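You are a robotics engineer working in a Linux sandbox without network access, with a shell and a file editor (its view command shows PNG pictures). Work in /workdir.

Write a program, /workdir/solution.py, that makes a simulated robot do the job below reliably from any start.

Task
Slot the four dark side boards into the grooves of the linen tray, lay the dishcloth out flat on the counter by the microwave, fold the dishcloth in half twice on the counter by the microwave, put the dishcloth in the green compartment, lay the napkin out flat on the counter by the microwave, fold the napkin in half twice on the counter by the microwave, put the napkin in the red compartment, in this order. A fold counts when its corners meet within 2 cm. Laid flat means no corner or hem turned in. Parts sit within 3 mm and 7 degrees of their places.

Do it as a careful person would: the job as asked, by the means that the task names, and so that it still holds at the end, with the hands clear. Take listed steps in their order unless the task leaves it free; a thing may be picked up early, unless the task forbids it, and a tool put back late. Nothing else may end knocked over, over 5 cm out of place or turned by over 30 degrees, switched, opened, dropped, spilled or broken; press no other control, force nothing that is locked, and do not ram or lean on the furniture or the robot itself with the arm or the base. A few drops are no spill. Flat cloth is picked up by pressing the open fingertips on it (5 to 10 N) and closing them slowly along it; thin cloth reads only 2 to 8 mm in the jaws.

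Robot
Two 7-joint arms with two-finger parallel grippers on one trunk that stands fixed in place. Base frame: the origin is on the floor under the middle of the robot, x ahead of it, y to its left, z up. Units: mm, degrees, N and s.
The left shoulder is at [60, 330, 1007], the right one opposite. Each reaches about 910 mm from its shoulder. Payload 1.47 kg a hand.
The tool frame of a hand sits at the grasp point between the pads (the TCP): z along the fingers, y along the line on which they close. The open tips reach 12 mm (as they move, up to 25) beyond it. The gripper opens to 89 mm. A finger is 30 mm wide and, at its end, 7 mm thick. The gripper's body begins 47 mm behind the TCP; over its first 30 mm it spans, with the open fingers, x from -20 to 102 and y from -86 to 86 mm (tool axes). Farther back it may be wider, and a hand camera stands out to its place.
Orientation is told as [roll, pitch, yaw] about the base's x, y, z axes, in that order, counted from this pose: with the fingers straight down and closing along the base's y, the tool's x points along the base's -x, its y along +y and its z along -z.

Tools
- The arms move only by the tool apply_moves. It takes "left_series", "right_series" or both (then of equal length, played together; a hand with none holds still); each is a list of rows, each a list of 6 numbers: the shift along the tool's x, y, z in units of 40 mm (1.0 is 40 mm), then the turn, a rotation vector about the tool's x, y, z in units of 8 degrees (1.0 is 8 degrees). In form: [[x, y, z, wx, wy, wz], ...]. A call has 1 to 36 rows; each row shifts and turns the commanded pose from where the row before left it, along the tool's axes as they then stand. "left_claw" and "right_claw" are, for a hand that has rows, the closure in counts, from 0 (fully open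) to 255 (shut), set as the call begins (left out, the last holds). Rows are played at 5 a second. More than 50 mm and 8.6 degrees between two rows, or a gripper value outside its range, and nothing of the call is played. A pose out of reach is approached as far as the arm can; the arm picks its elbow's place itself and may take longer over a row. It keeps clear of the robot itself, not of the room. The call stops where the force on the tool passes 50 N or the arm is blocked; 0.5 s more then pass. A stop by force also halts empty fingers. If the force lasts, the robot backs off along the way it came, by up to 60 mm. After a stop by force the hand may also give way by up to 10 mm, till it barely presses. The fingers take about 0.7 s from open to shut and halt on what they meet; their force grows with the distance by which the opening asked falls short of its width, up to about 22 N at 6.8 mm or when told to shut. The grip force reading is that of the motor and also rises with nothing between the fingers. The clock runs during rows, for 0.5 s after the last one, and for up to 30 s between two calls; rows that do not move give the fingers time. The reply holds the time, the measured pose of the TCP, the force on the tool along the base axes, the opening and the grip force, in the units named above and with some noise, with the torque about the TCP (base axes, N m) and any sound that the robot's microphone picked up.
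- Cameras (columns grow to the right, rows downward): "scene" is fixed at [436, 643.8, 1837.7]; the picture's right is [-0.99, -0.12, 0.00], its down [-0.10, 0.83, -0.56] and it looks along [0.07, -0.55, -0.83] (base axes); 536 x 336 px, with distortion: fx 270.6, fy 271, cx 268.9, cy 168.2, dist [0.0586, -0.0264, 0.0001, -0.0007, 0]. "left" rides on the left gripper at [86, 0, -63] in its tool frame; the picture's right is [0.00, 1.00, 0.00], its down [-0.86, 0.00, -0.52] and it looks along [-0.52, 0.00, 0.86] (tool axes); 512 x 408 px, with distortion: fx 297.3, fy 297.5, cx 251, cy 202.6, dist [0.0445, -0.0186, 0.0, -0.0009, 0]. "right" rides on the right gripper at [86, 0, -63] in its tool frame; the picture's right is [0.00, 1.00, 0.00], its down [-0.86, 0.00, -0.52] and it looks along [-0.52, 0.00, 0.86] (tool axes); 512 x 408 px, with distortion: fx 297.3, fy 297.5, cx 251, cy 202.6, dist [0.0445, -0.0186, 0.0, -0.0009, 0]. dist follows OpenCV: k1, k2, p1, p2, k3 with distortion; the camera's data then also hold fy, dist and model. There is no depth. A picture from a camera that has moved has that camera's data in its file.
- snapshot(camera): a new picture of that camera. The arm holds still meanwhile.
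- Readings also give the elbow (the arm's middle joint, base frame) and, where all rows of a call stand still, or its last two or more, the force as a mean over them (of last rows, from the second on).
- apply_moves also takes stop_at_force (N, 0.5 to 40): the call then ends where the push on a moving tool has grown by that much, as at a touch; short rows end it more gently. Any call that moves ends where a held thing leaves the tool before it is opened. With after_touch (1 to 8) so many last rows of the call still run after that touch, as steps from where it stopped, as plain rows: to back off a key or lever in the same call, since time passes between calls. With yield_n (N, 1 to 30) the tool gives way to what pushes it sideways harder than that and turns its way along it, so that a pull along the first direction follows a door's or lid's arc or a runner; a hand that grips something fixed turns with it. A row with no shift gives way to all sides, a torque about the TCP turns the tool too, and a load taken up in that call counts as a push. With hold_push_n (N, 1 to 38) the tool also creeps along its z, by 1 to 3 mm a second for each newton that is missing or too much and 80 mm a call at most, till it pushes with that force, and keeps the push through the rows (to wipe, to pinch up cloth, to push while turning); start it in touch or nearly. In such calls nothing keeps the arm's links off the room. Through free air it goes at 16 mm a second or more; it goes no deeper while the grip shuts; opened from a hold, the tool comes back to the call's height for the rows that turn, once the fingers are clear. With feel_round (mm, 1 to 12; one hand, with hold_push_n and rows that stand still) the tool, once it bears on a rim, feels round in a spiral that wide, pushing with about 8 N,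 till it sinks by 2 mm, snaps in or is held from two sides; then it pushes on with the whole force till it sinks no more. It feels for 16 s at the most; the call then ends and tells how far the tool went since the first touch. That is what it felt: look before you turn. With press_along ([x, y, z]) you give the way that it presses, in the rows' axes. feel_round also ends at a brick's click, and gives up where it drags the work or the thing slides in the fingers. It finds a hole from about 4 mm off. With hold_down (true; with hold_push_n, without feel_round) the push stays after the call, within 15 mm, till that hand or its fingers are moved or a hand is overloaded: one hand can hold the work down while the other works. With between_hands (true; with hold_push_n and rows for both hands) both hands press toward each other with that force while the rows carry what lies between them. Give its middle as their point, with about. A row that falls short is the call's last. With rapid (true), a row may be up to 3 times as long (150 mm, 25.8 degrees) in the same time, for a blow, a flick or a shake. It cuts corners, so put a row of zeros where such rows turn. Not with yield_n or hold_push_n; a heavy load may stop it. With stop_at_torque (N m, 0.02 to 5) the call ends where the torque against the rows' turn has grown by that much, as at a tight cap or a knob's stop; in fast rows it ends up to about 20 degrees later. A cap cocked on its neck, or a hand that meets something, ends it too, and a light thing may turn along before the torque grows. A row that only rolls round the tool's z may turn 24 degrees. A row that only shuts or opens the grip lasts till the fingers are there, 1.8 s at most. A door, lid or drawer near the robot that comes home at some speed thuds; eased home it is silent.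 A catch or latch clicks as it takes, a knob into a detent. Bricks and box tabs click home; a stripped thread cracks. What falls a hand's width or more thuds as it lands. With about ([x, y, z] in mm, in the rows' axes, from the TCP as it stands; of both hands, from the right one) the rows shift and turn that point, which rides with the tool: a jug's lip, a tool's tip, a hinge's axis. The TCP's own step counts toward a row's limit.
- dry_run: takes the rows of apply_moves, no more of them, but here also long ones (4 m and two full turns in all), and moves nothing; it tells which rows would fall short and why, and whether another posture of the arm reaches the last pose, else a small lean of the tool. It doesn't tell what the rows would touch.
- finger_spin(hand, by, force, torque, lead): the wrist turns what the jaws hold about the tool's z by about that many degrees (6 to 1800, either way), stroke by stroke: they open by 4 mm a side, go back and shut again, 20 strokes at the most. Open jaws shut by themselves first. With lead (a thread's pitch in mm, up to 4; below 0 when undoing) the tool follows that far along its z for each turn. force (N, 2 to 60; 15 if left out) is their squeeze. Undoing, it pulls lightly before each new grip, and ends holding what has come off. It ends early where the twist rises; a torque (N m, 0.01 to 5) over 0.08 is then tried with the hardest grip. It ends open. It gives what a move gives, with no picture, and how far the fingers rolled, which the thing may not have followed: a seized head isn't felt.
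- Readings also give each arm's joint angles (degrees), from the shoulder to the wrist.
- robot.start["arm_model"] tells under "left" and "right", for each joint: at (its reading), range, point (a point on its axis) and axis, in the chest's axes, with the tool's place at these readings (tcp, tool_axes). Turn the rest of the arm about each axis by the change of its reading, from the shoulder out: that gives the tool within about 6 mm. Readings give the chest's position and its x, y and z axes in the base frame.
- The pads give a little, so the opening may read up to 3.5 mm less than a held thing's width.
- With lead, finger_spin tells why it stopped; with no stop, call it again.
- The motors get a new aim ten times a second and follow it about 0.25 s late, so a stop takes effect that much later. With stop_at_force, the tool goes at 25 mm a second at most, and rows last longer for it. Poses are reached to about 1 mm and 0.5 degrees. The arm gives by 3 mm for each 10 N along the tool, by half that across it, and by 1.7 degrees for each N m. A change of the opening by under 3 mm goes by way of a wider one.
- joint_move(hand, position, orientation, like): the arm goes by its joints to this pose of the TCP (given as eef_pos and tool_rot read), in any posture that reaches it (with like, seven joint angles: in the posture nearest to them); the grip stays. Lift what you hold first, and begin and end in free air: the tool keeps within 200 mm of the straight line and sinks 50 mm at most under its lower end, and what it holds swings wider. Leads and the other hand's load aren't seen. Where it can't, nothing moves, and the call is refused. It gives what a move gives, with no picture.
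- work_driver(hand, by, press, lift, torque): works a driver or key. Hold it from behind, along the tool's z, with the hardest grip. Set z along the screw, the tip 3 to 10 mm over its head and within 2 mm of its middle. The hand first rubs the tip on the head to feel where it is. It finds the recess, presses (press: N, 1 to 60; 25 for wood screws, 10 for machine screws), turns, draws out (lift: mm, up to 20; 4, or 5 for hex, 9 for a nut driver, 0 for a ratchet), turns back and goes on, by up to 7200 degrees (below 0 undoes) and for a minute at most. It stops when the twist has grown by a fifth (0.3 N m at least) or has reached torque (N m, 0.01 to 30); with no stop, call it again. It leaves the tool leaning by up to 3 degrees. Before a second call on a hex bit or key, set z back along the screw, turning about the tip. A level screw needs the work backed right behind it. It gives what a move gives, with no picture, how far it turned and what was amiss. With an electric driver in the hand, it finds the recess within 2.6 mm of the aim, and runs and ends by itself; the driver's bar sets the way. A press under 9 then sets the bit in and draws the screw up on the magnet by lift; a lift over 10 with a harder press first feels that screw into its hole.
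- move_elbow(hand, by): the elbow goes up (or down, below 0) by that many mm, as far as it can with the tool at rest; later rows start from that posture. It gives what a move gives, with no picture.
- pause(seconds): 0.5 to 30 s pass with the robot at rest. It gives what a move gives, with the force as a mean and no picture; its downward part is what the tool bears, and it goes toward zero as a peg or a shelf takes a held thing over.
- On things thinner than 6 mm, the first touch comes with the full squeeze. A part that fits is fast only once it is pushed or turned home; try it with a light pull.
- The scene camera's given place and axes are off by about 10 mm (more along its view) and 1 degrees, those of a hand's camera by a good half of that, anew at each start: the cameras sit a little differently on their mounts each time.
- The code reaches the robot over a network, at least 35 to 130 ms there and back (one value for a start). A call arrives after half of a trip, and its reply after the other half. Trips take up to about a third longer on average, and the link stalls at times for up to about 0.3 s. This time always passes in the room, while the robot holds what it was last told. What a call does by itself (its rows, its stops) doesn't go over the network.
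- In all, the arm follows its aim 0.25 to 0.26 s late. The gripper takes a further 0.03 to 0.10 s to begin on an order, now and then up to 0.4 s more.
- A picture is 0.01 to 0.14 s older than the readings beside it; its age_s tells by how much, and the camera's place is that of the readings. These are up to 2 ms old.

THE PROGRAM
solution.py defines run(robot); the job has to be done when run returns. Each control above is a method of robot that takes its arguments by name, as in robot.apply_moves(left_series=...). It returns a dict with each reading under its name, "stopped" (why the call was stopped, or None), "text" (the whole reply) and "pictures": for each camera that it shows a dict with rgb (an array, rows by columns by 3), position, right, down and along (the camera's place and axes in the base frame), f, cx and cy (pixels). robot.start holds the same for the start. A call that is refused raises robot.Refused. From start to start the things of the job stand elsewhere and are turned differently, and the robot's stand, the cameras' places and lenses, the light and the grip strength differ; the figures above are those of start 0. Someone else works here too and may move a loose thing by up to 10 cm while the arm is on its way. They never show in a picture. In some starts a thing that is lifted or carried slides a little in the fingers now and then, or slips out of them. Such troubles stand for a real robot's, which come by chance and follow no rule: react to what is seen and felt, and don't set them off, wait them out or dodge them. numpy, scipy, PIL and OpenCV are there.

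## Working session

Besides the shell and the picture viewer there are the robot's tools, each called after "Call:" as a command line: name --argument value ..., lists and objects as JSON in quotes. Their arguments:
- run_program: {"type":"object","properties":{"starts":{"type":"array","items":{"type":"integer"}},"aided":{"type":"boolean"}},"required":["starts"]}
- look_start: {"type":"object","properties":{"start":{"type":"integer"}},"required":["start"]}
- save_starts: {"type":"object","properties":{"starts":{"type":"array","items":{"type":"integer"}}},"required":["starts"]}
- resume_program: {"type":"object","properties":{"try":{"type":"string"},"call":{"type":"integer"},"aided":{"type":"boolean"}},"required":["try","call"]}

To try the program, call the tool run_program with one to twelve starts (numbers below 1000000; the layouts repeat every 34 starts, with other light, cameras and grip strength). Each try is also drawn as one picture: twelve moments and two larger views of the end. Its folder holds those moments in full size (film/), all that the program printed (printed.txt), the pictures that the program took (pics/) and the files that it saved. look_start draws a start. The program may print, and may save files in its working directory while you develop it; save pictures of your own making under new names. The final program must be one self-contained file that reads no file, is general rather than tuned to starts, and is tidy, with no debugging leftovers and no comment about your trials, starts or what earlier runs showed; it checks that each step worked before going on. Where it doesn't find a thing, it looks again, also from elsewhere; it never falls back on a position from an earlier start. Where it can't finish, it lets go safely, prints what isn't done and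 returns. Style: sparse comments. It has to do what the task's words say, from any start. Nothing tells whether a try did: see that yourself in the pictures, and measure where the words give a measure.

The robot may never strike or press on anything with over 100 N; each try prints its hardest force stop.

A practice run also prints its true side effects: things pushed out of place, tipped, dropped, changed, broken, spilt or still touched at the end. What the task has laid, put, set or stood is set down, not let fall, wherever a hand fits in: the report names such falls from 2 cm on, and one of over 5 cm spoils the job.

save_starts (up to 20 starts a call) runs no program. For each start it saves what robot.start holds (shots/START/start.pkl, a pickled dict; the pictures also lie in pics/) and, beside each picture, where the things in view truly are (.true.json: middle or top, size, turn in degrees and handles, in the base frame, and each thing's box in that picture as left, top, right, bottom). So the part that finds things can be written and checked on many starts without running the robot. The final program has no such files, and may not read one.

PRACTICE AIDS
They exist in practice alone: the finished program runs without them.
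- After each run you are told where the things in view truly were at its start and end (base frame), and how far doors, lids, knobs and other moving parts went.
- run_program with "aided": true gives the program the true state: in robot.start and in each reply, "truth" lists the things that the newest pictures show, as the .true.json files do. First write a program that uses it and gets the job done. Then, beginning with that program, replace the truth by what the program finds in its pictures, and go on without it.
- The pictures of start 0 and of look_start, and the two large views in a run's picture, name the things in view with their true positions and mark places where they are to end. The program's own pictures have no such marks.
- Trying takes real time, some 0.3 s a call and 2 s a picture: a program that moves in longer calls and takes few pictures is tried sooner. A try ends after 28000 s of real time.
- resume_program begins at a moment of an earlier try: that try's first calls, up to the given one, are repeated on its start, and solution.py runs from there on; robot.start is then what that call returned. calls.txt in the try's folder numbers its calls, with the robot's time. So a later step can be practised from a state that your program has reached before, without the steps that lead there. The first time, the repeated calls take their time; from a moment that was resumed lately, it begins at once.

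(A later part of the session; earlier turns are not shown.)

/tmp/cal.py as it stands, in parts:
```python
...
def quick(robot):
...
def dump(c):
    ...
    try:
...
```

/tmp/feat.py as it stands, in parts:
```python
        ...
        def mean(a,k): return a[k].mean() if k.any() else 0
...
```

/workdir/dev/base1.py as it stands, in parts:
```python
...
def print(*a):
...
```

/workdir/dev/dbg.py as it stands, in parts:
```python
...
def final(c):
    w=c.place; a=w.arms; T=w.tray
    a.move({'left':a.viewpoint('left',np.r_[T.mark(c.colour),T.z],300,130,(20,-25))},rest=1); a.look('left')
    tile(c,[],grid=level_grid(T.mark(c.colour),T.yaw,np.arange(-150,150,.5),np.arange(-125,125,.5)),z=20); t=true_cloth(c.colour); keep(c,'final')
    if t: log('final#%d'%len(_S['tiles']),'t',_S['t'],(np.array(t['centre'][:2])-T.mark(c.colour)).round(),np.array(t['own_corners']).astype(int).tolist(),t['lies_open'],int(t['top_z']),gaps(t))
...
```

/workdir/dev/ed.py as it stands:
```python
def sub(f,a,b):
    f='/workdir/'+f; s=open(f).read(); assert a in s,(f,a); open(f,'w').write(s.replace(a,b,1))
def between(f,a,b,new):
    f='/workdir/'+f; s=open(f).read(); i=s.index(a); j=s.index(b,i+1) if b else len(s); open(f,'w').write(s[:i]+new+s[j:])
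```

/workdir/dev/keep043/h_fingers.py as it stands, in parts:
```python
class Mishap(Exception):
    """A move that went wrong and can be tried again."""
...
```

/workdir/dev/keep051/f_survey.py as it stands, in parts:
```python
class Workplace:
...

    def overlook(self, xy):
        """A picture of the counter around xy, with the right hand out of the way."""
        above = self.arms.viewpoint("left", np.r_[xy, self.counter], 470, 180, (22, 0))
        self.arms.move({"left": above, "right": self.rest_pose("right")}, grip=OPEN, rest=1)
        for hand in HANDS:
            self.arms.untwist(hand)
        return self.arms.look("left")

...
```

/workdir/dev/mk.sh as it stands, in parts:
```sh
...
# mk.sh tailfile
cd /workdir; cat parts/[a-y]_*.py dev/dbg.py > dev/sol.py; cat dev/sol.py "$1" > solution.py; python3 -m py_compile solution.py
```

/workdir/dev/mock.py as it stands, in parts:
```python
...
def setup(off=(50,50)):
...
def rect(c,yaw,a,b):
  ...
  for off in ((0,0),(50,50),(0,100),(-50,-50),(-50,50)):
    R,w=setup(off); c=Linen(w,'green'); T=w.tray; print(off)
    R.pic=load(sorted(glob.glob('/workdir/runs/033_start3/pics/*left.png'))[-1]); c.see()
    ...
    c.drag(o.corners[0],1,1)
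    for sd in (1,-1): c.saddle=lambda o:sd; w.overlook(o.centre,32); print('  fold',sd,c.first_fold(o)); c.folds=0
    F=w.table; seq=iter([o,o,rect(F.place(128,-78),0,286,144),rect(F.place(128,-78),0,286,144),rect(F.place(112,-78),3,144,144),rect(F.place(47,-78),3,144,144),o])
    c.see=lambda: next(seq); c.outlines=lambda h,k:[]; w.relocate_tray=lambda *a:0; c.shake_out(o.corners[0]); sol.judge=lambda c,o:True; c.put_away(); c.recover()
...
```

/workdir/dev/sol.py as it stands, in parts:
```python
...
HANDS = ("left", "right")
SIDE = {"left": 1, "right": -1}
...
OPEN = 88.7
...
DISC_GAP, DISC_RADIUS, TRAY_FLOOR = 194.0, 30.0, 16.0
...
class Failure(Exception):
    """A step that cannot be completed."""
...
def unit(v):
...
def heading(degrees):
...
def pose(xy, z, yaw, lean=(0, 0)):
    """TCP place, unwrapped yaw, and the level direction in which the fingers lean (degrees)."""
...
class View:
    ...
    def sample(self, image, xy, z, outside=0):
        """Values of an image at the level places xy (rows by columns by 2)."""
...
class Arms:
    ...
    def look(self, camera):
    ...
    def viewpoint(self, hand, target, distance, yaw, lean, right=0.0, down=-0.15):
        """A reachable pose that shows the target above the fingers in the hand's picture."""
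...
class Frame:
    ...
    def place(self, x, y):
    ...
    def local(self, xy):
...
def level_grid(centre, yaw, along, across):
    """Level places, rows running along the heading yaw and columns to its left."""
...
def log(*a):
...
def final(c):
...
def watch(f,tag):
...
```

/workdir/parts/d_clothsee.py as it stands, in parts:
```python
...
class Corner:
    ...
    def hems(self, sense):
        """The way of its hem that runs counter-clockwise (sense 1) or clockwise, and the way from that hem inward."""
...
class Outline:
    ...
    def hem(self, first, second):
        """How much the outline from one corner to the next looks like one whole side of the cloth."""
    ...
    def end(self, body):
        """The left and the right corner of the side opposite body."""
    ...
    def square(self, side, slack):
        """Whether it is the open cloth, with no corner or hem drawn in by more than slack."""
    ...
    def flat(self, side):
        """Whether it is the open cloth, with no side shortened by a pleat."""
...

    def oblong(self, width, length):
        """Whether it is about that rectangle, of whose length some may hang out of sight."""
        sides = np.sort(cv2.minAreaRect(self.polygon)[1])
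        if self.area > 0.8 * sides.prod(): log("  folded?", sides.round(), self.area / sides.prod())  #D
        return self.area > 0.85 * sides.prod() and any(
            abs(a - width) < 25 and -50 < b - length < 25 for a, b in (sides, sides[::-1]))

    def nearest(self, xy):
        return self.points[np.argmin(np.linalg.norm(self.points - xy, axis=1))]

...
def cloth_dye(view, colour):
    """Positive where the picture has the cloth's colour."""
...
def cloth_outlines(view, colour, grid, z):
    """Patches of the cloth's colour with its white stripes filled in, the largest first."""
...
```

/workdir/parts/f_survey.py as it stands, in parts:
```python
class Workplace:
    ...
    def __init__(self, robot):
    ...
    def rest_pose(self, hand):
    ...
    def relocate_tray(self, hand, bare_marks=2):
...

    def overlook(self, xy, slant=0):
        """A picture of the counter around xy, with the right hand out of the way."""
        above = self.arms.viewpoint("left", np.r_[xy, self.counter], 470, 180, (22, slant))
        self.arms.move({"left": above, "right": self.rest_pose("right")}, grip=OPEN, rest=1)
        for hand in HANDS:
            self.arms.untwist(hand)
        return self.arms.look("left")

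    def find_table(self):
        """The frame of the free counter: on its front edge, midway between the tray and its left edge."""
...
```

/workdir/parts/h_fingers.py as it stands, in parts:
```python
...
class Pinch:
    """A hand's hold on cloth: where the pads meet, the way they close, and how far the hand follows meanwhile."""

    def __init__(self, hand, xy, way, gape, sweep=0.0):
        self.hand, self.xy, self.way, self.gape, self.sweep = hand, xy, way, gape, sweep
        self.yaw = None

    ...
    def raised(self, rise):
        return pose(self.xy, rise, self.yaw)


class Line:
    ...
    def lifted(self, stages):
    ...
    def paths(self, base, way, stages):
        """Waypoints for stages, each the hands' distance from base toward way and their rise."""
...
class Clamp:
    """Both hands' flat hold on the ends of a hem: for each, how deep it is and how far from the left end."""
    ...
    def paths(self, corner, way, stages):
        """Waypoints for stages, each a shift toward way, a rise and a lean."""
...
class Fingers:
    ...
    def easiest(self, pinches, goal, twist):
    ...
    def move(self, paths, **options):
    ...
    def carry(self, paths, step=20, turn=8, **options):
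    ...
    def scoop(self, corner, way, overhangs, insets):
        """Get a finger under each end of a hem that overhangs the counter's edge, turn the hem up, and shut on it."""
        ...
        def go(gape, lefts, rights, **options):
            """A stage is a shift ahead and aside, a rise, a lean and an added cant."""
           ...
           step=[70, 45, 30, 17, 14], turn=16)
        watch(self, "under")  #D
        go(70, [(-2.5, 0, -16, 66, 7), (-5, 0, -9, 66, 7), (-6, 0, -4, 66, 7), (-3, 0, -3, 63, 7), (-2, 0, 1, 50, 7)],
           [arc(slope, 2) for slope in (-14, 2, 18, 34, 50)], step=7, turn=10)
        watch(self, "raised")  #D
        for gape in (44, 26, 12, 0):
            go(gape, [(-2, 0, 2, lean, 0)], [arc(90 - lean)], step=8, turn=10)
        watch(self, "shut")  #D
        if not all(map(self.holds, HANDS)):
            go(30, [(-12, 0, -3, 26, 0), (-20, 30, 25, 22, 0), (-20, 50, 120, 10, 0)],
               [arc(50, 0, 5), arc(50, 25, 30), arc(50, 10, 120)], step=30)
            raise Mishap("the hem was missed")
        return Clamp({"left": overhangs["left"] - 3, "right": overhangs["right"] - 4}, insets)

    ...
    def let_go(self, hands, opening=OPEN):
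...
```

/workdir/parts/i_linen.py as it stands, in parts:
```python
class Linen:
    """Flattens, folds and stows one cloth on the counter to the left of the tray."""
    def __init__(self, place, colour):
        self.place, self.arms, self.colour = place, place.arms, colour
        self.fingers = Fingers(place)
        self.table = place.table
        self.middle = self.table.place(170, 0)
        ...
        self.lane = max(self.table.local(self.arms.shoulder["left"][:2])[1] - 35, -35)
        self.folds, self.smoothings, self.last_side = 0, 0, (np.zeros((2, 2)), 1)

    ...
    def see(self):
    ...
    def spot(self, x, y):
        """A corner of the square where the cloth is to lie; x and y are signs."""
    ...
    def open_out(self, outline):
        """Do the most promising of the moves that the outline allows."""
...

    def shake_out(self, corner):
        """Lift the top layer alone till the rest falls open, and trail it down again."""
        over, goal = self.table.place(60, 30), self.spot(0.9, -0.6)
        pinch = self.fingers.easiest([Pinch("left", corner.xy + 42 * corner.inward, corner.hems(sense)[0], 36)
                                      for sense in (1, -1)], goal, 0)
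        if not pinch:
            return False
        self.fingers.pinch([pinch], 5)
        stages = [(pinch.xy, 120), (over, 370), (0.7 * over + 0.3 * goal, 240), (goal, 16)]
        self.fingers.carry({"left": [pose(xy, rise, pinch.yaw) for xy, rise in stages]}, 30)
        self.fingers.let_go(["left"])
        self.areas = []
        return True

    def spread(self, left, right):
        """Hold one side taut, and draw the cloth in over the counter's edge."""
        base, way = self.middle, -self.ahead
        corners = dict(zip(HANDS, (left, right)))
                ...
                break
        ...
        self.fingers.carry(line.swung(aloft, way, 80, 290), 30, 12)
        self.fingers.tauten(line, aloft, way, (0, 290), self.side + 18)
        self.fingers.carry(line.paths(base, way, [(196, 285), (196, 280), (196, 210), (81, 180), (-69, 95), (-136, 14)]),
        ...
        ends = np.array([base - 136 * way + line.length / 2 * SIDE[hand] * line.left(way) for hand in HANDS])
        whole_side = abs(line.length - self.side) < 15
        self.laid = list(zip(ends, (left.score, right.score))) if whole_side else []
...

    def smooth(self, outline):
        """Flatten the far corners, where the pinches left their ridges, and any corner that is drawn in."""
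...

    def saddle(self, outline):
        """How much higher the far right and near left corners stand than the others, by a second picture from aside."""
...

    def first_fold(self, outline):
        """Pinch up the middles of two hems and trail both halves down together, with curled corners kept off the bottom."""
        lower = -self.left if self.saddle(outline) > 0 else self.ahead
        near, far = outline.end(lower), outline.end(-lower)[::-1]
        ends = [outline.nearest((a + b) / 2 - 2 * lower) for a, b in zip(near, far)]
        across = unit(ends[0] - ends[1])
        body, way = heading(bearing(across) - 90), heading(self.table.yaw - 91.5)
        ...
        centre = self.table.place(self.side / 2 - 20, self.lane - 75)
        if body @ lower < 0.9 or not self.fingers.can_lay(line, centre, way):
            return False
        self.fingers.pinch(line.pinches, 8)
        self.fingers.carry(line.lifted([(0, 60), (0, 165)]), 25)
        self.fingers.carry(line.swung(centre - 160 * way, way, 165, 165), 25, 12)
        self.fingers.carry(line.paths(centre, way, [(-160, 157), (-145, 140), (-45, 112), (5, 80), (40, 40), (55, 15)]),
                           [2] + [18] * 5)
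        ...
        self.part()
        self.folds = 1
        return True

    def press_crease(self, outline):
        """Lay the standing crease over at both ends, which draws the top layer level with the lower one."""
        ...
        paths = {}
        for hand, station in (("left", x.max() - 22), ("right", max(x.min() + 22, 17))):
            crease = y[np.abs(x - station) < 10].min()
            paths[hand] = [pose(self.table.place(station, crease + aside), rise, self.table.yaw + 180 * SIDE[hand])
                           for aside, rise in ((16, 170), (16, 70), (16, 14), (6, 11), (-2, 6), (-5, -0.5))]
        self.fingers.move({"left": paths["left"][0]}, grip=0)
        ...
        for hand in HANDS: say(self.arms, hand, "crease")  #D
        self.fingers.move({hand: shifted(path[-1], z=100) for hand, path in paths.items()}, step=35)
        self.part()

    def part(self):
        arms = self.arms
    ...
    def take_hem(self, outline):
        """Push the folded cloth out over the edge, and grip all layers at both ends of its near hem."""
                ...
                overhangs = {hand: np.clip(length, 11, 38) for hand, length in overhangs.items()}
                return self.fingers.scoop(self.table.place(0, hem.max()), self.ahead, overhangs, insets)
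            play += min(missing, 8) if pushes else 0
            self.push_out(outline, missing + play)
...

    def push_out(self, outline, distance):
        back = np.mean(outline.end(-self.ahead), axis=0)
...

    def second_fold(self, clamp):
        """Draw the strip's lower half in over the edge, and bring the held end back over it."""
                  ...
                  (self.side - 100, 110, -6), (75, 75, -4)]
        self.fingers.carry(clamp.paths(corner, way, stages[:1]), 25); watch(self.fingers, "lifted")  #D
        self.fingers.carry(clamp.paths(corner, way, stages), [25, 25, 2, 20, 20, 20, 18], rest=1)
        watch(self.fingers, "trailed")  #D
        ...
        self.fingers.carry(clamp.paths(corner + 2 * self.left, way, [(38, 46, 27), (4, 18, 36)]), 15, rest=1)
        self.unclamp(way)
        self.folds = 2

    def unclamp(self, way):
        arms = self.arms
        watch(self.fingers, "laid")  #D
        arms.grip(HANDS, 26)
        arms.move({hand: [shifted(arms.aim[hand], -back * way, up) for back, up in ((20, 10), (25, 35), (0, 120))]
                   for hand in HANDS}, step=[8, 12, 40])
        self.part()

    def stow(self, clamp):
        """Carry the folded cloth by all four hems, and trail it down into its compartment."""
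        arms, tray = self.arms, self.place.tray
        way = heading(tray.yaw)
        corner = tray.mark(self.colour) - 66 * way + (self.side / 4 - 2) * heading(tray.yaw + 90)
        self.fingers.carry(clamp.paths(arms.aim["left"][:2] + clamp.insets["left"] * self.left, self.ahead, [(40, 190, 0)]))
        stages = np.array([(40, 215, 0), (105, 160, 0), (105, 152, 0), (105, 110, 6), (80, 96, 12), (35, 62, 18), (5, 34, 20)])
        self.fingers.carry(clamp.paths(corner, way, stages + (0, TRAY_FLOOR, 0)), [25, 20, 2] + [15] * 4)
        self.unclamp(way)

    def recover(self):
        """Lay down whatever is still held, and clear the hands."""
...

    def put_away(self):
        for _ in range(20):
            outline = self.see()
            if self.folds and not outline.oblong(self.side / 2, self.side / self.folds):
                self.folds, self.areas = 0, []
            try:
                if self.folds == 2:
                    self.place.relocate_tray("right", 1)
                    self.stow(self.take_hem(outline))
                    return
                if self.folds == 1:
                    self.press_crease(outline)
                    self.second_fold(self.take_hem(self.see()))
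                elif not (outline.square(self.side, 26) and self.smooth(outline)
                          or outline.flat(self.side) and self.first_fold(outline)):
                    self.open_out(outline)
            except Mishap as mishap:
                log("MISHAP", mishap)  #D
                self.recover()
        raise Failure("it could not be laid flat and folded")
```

View /workdir/dev/v.png

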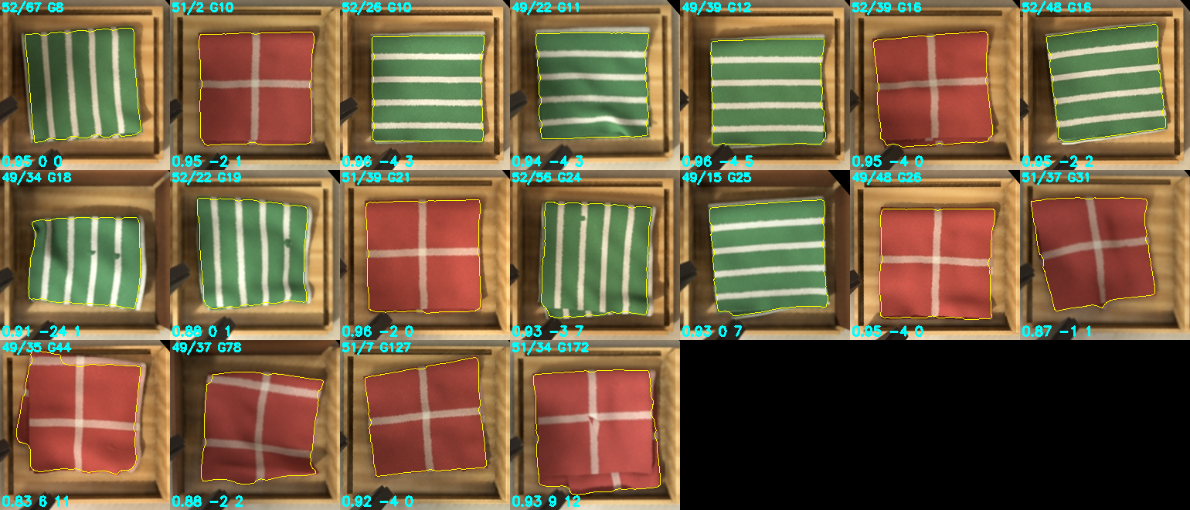

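```bash
cd /workdir && mkdir -p dev/keep052 && cp parts/* dev/keep052/ && cat > /tmp/e.py <<'E'
import sys; sys.path.insert(0,'/workdir/dev')
from ed import *
L='parts/i_linen.py'; H='parts/h_fingers.py'; D='parts/d_clothsee.py'
between(L,"    def saddle","        across = unit(ends[0]",'''    def first_fold(self, outline):
        """Pinch up the middles of the side hems, let both halves hang, and trail them down together."""
        near, far = outline.end(self.ahead), outline.end(-self.ahead)[::-1]
        ends = [outline.nearest(a + (self.side / 2 - 4) * unit(b - a)) for a, b in zip(near, far)]
''')
sub(L,"if body @ lower < 0.9","if body @ self.ahead < 0.9")
sub(L,'''        self.fingers.carry(line.lifted([(0, 60), (0, 165)]), 25)
''','''        self.fingers.carry(line.lifted([(0, 60), (0, 165)]), 25)
        line.length = max(line.length, self.side - 8)
''')
sub(L,"(0, 290), self.side + 18)","(0, 290), self.side + 26)")
sub(L,"whole_side = abs(line.length - self.side) < 15","whole_side = -12 < line.length - self.side < 25")
sub(L,'''        for hand, station in (("left", x.max() - 22), ("right", max(x.min() + 22, 17))):''','''        for hand, station, lean in (("left", x.max() - 22, 0), ("right", max(x.min() + 22, 17), 16)):''')
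sub(L,"rise, self.table.yaw + 180 * SIDE[hand])\n","rise + lean / 16,\n                                self.table.yaw + 180 * SIDE[hand], lean * self.left)\n")
sub(L,'''                return self.fingers.scoop(self.table.place(0, hem.max()), self.ahead, overhangs, insets)
''','''                corner = self.table.place(0, hem.max())
                return self.lift_hem(self.fingers.scoop(corner, self.ahead, overhangs, insets), corner)
''')
sub(L,"    def push_out(self",'''    def lift_hem(self, clamp, corner):
        """Raise the held hem and look behind it; if a layer has stayed on the counter, lay it down again."""
        depth = np.mean(list(clamp.depths.values()))
        if all(map(self.fingers.holds, HANDS)):
            self.fingers.move(clamp.paths(corner, self.ahead, [(12 - depth, 50, 22)]), step=15, rest=1)
            view = self.arms.look("left")
            behind = level_grid(corner, self.table.yaw, np.arange(-30.0, 8), np.arange(-70.0, 5))
            stayed = (view.sample(cloth_dye(view, self.colour), behind, self.place.counter, -1) > 0).sum()
            watch(self.fingers, "lifted"); log("NOTE", stayed)  #D
            if stayed < 200:
                return clamp
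            self.fingers.move(clamp.paths(corner, self.ahead, [(-4 - depth, 20, 28), (-6 - depth, 3, 36)]), step=15)
        self.unclamp(self.ahead)
        raise Mishap("a layer was missed")

    def push_out(self''')
sub(L,'''        self.fingers.carry(clamp.paths(corner, way, stages[:1]), 25); watch(self.fingers, "lifted")  #D\n''','')
between(H,"        if not all(map(self.holds, HANDS)):\n            go(30","        return Clamp(","")
sub(L,'''        self.unclamp(way)

    def recover''','''        self.unclamp(way)

    def stowed(self):
        """Whether the cloth lies folded within its compartment; if it lies there badly, bring it back to the counter."""
        arms, tray = self.arms, self.place.tray
        mark = tray.mark(self.colour)
        above = arms.viewpoint("right", np.r_[mark, tray.z], 330, tray.yaw - 180, 22 * heading(tray.yaw))
        arms.move({"left": self.place.rest_pose("left")})
        arms.move({"right": above}, grip=OPEN, rest=1)
        around = level_grid(mark, tray.yaw, np.arange(-125.0, 125), np.arange(-115.0, 115))
        outline = next(iter(cloth_outlines(arms.look("right"), self.colour, around, tray.z + 6)), None)
        if outline is None or outline.area < 6000:
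            return False
        log("NOTE in", float(outline.fullness()), round(np.abs(tray.local(outline.points) - tray.local(mark)).max()))  #D
        if _S.pop("redo", 0): final(self); arms.move({"left": self.place.rest_pose("left")}); outline.area /= 2  #D
        if outline.fullness() > 0.875 and np.abs(tray.local(outline.points) - tray.local(mark)).max() < 100:
            return True
        pinch = Pinch("right", mark, heading(tray.yaw + 90), 36, floor=TRAY_FLOOR)
        self.trail_out(self.fingers.easiest([pinch], self.middle, 0))
        return False

    def recover''')
between(L,"    def shake_out","    def spread",'''    def shake_out(self, corner):
        pinches = [Pinch("left", corner.xy + 42 * corner.inward, corner.hems(sense)[0], 36) for sense in (1, -1)]
        return self.trail_out(self.fingers.easiest(pinches, self.middle, 0))

    def trail_out(self, pinch):
        """Lift the top layer alone till the rest falls open, and trail it down again."""
        if not pinch:
            return False
        self.fingers.pinch([pinch], 5)
        over, goal = self.table.place(60, -20), self.spot(0.8, -0.5)
        stages = [(pinch.xy, 120 + 12 * pinch.floor), (over, 370), (0.7 * over + 0.3 * goal, 240), (goal, 16)]
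        self.fingers.carry({pinch.hand: [pose(xy, rise, pinch.yaw) for xy, rise in stages]}, 30)
        self.fingers.let_go([pinch.hand])
        self.areas = []
        return True

''')
between(L,"    def put_away",None,'''    def put_away(self):
        for _ in range(60):
            outline = self.see()
            if self.folds and not outline.oblong(self.side / 2, self.side / self.folds):
                self.folds = 0
            try:
                if self.folds == 1 and not self.creased:
                    self.press_crease(outline)
                elif self.folds and (outline.fullness() < 0.92 or self.misses > 2):
                    log("NOTE untidy", float(outline.fullness()))  #D
                    self.folds = 0
                elif self.folds == 1:
                    self.second_fold(self.take_hem(outline))
                elif self.folds == 2:
                    self.place.relocate_tray("right", 1)
                    self.stow(self.take_hem(outline))
                    if self.stowed():
                        return
                elif not (outline.square(self.side, 26) and self.smooth(outline)
                          or outline.flat(self.side) and self.first_fold(outline)):
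                    self.open_out(outline)
                self.misses = 0
            except Mishap as mishap:
                log("MISHAP", mishap)  #D
                self.misses += 1
                self.recover()
        raise Failure("it could not be laid flat and folded")
''')
sub(L,"        self.folds = 1\n","        self.folds, self.creased, self.areas = 1, False, []\n")
sub(L,'''for hand, path in paths.items()}, step=35)
        self.part()
''','''for hand, path in paths.items()}, step=35)
        self.part()
        self.creased = True
''')
sub(L,"self.folds, self.smoothings, self.last_side = 0, 0, (np.zeros((2, 2)), 1)","self.folds, self.smoothings, self.misses, self.creased = 0, 0, 0, False\n        self.last_side = np.zeros((2, 2)), 1")
sub(H,'''    def __init__(self, hand, xy, way, gape, sweep=0.0):
        self.hand, self.xy, self.way, self.gape, self.sweep = hand, xy, way, gape, sweep
''','''    def __init__(self, hand, xy, way, gape, sweep=0.0, floor=0.0):
        self.hand, self.xy, self.way, self.gape, self.sweep, self.floor = hand, xy, way, gape, sweep, floor
''')
sub(H,"return pose(self.xy, rise, self.yaw)","return pose(self.xy, self.floor + rise, self.yaw)")
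between(D,"    def oblong(self","    def nearest",'''    def fullness(self):
        return self.area / np.prod(cv2.minAreaRect(self.polygon)[1])

    def oblong(self, width, length):
        """Whether it is about that rectangle, of whose length some may hang out of sight."""
        sides = cv2.minAreaRect(self.polygon)[1]
        if self.fullness() > 0.8: log("  folded?", np.round(sides), self.fullness())  #D
        return self.fullness() > 0.85 and any(abs(a - width) < 25 and -50 < b - length < 25 for a, b in (sides, sides[::-1]))

''')
sub('parts/f_survey.py','''    def overlook(self, xy, slant=0):''','''    def overlook(self, xy):''')
sub('parts/f_survey.py',"470, 180, (22, slant))","470, 180, (22, 0))")
sub('dev/mock.py',"    for sd in (1,-1): c.saddle=lambda o:sd; w.overlook(o.centre,32); print('  fold',sd,c.first_fold(o)); c.folds=0\n","    _co=sol.cloth_outlines; sol.cloth_outlines=lambda *a:[rect(T.mark('green'),0,240,140)]; print('  stowed',c.stowed()); sol.cloth_outlines=_co; c.stowed=lambda:True\n")
sub('dev/mock.py',"R,w=setup(off); c=","R,w=setup(off); sol.cloth_dye0=sol.cloth_dye; c=")
E
python3 /tmp/e.py; cat > dev/t_b4.py <<'E'
def trial(robot):
    w,s=quick(robot); w.find_table(); dump(Linen(w,'green')); c=Linen(w,'red'); _S['redo']=1; see=c.see
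    def see2():
        if w.arms.reading['clock']>330: raise Failure('time')
        return see()
    c.see=see2; c.put_away(); final(c)
E
dev/cal.sh dev/t_b4.py && python3 dev/mock.py 2>&1 | grep -v spread | tail -20
```

```text
(0, 0)
  stowed False
(50, 50)
  stowed False
(0, 100)
  stowed False
(-50, -50)
  stowed False
(-50, 50)
  stowed False
```

```bash
cd /workdir && cat > /tmp/e.py <<'E'
import sys; sys.path.insert(0,'/workdir/dev')
from ed import *
L='parts/i_linen.py'
between(L,'''        above = arms.viewpoint("right", np.r_[mark''',"        around =",'''        arms.move({"left": arms.viewpoint("left", np.r_[mark, tray.z], 320, 130, (16, -20))}, grip=OPEN, rest=1)
''')
sub(L,'cloth_outlines(arms.look("right")','cloth_outlines(arms.look("left")')
sub(L,'''final(self); arms.move({"left": self.place.rest_pose("left")}); outline''','''final(self); outline''')
between(L,'''        pinch = Pinch("right", mark''',"        return False\n\n    def recover",'''        pinches = [Pinch("left", outline.centre, heading(turn), 36, floor=TRAY_FLOOR) for turn in (40, 90)]
        self.trail_out(self.fingers.easiest(pinches, self.middle, 0))
''')
sub('dev/dbg.py',"    a.move({'left':a.viewpoint('left',np.r_[T.mark(c.colour),T.z],300,130,(20,-25))},rest=1); a.look('left')\n","")
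E
python3 /tmp/e.py; dev/cal.sh dev/t_b4.py && python3 dev/mock.py 2>&1 | grep -v spread | tail -4; grep -c shut /tmp/mock/log.txt
```

```text
(-50, -50)
  stowed False
(-50, 50)
  stowed False
40
```

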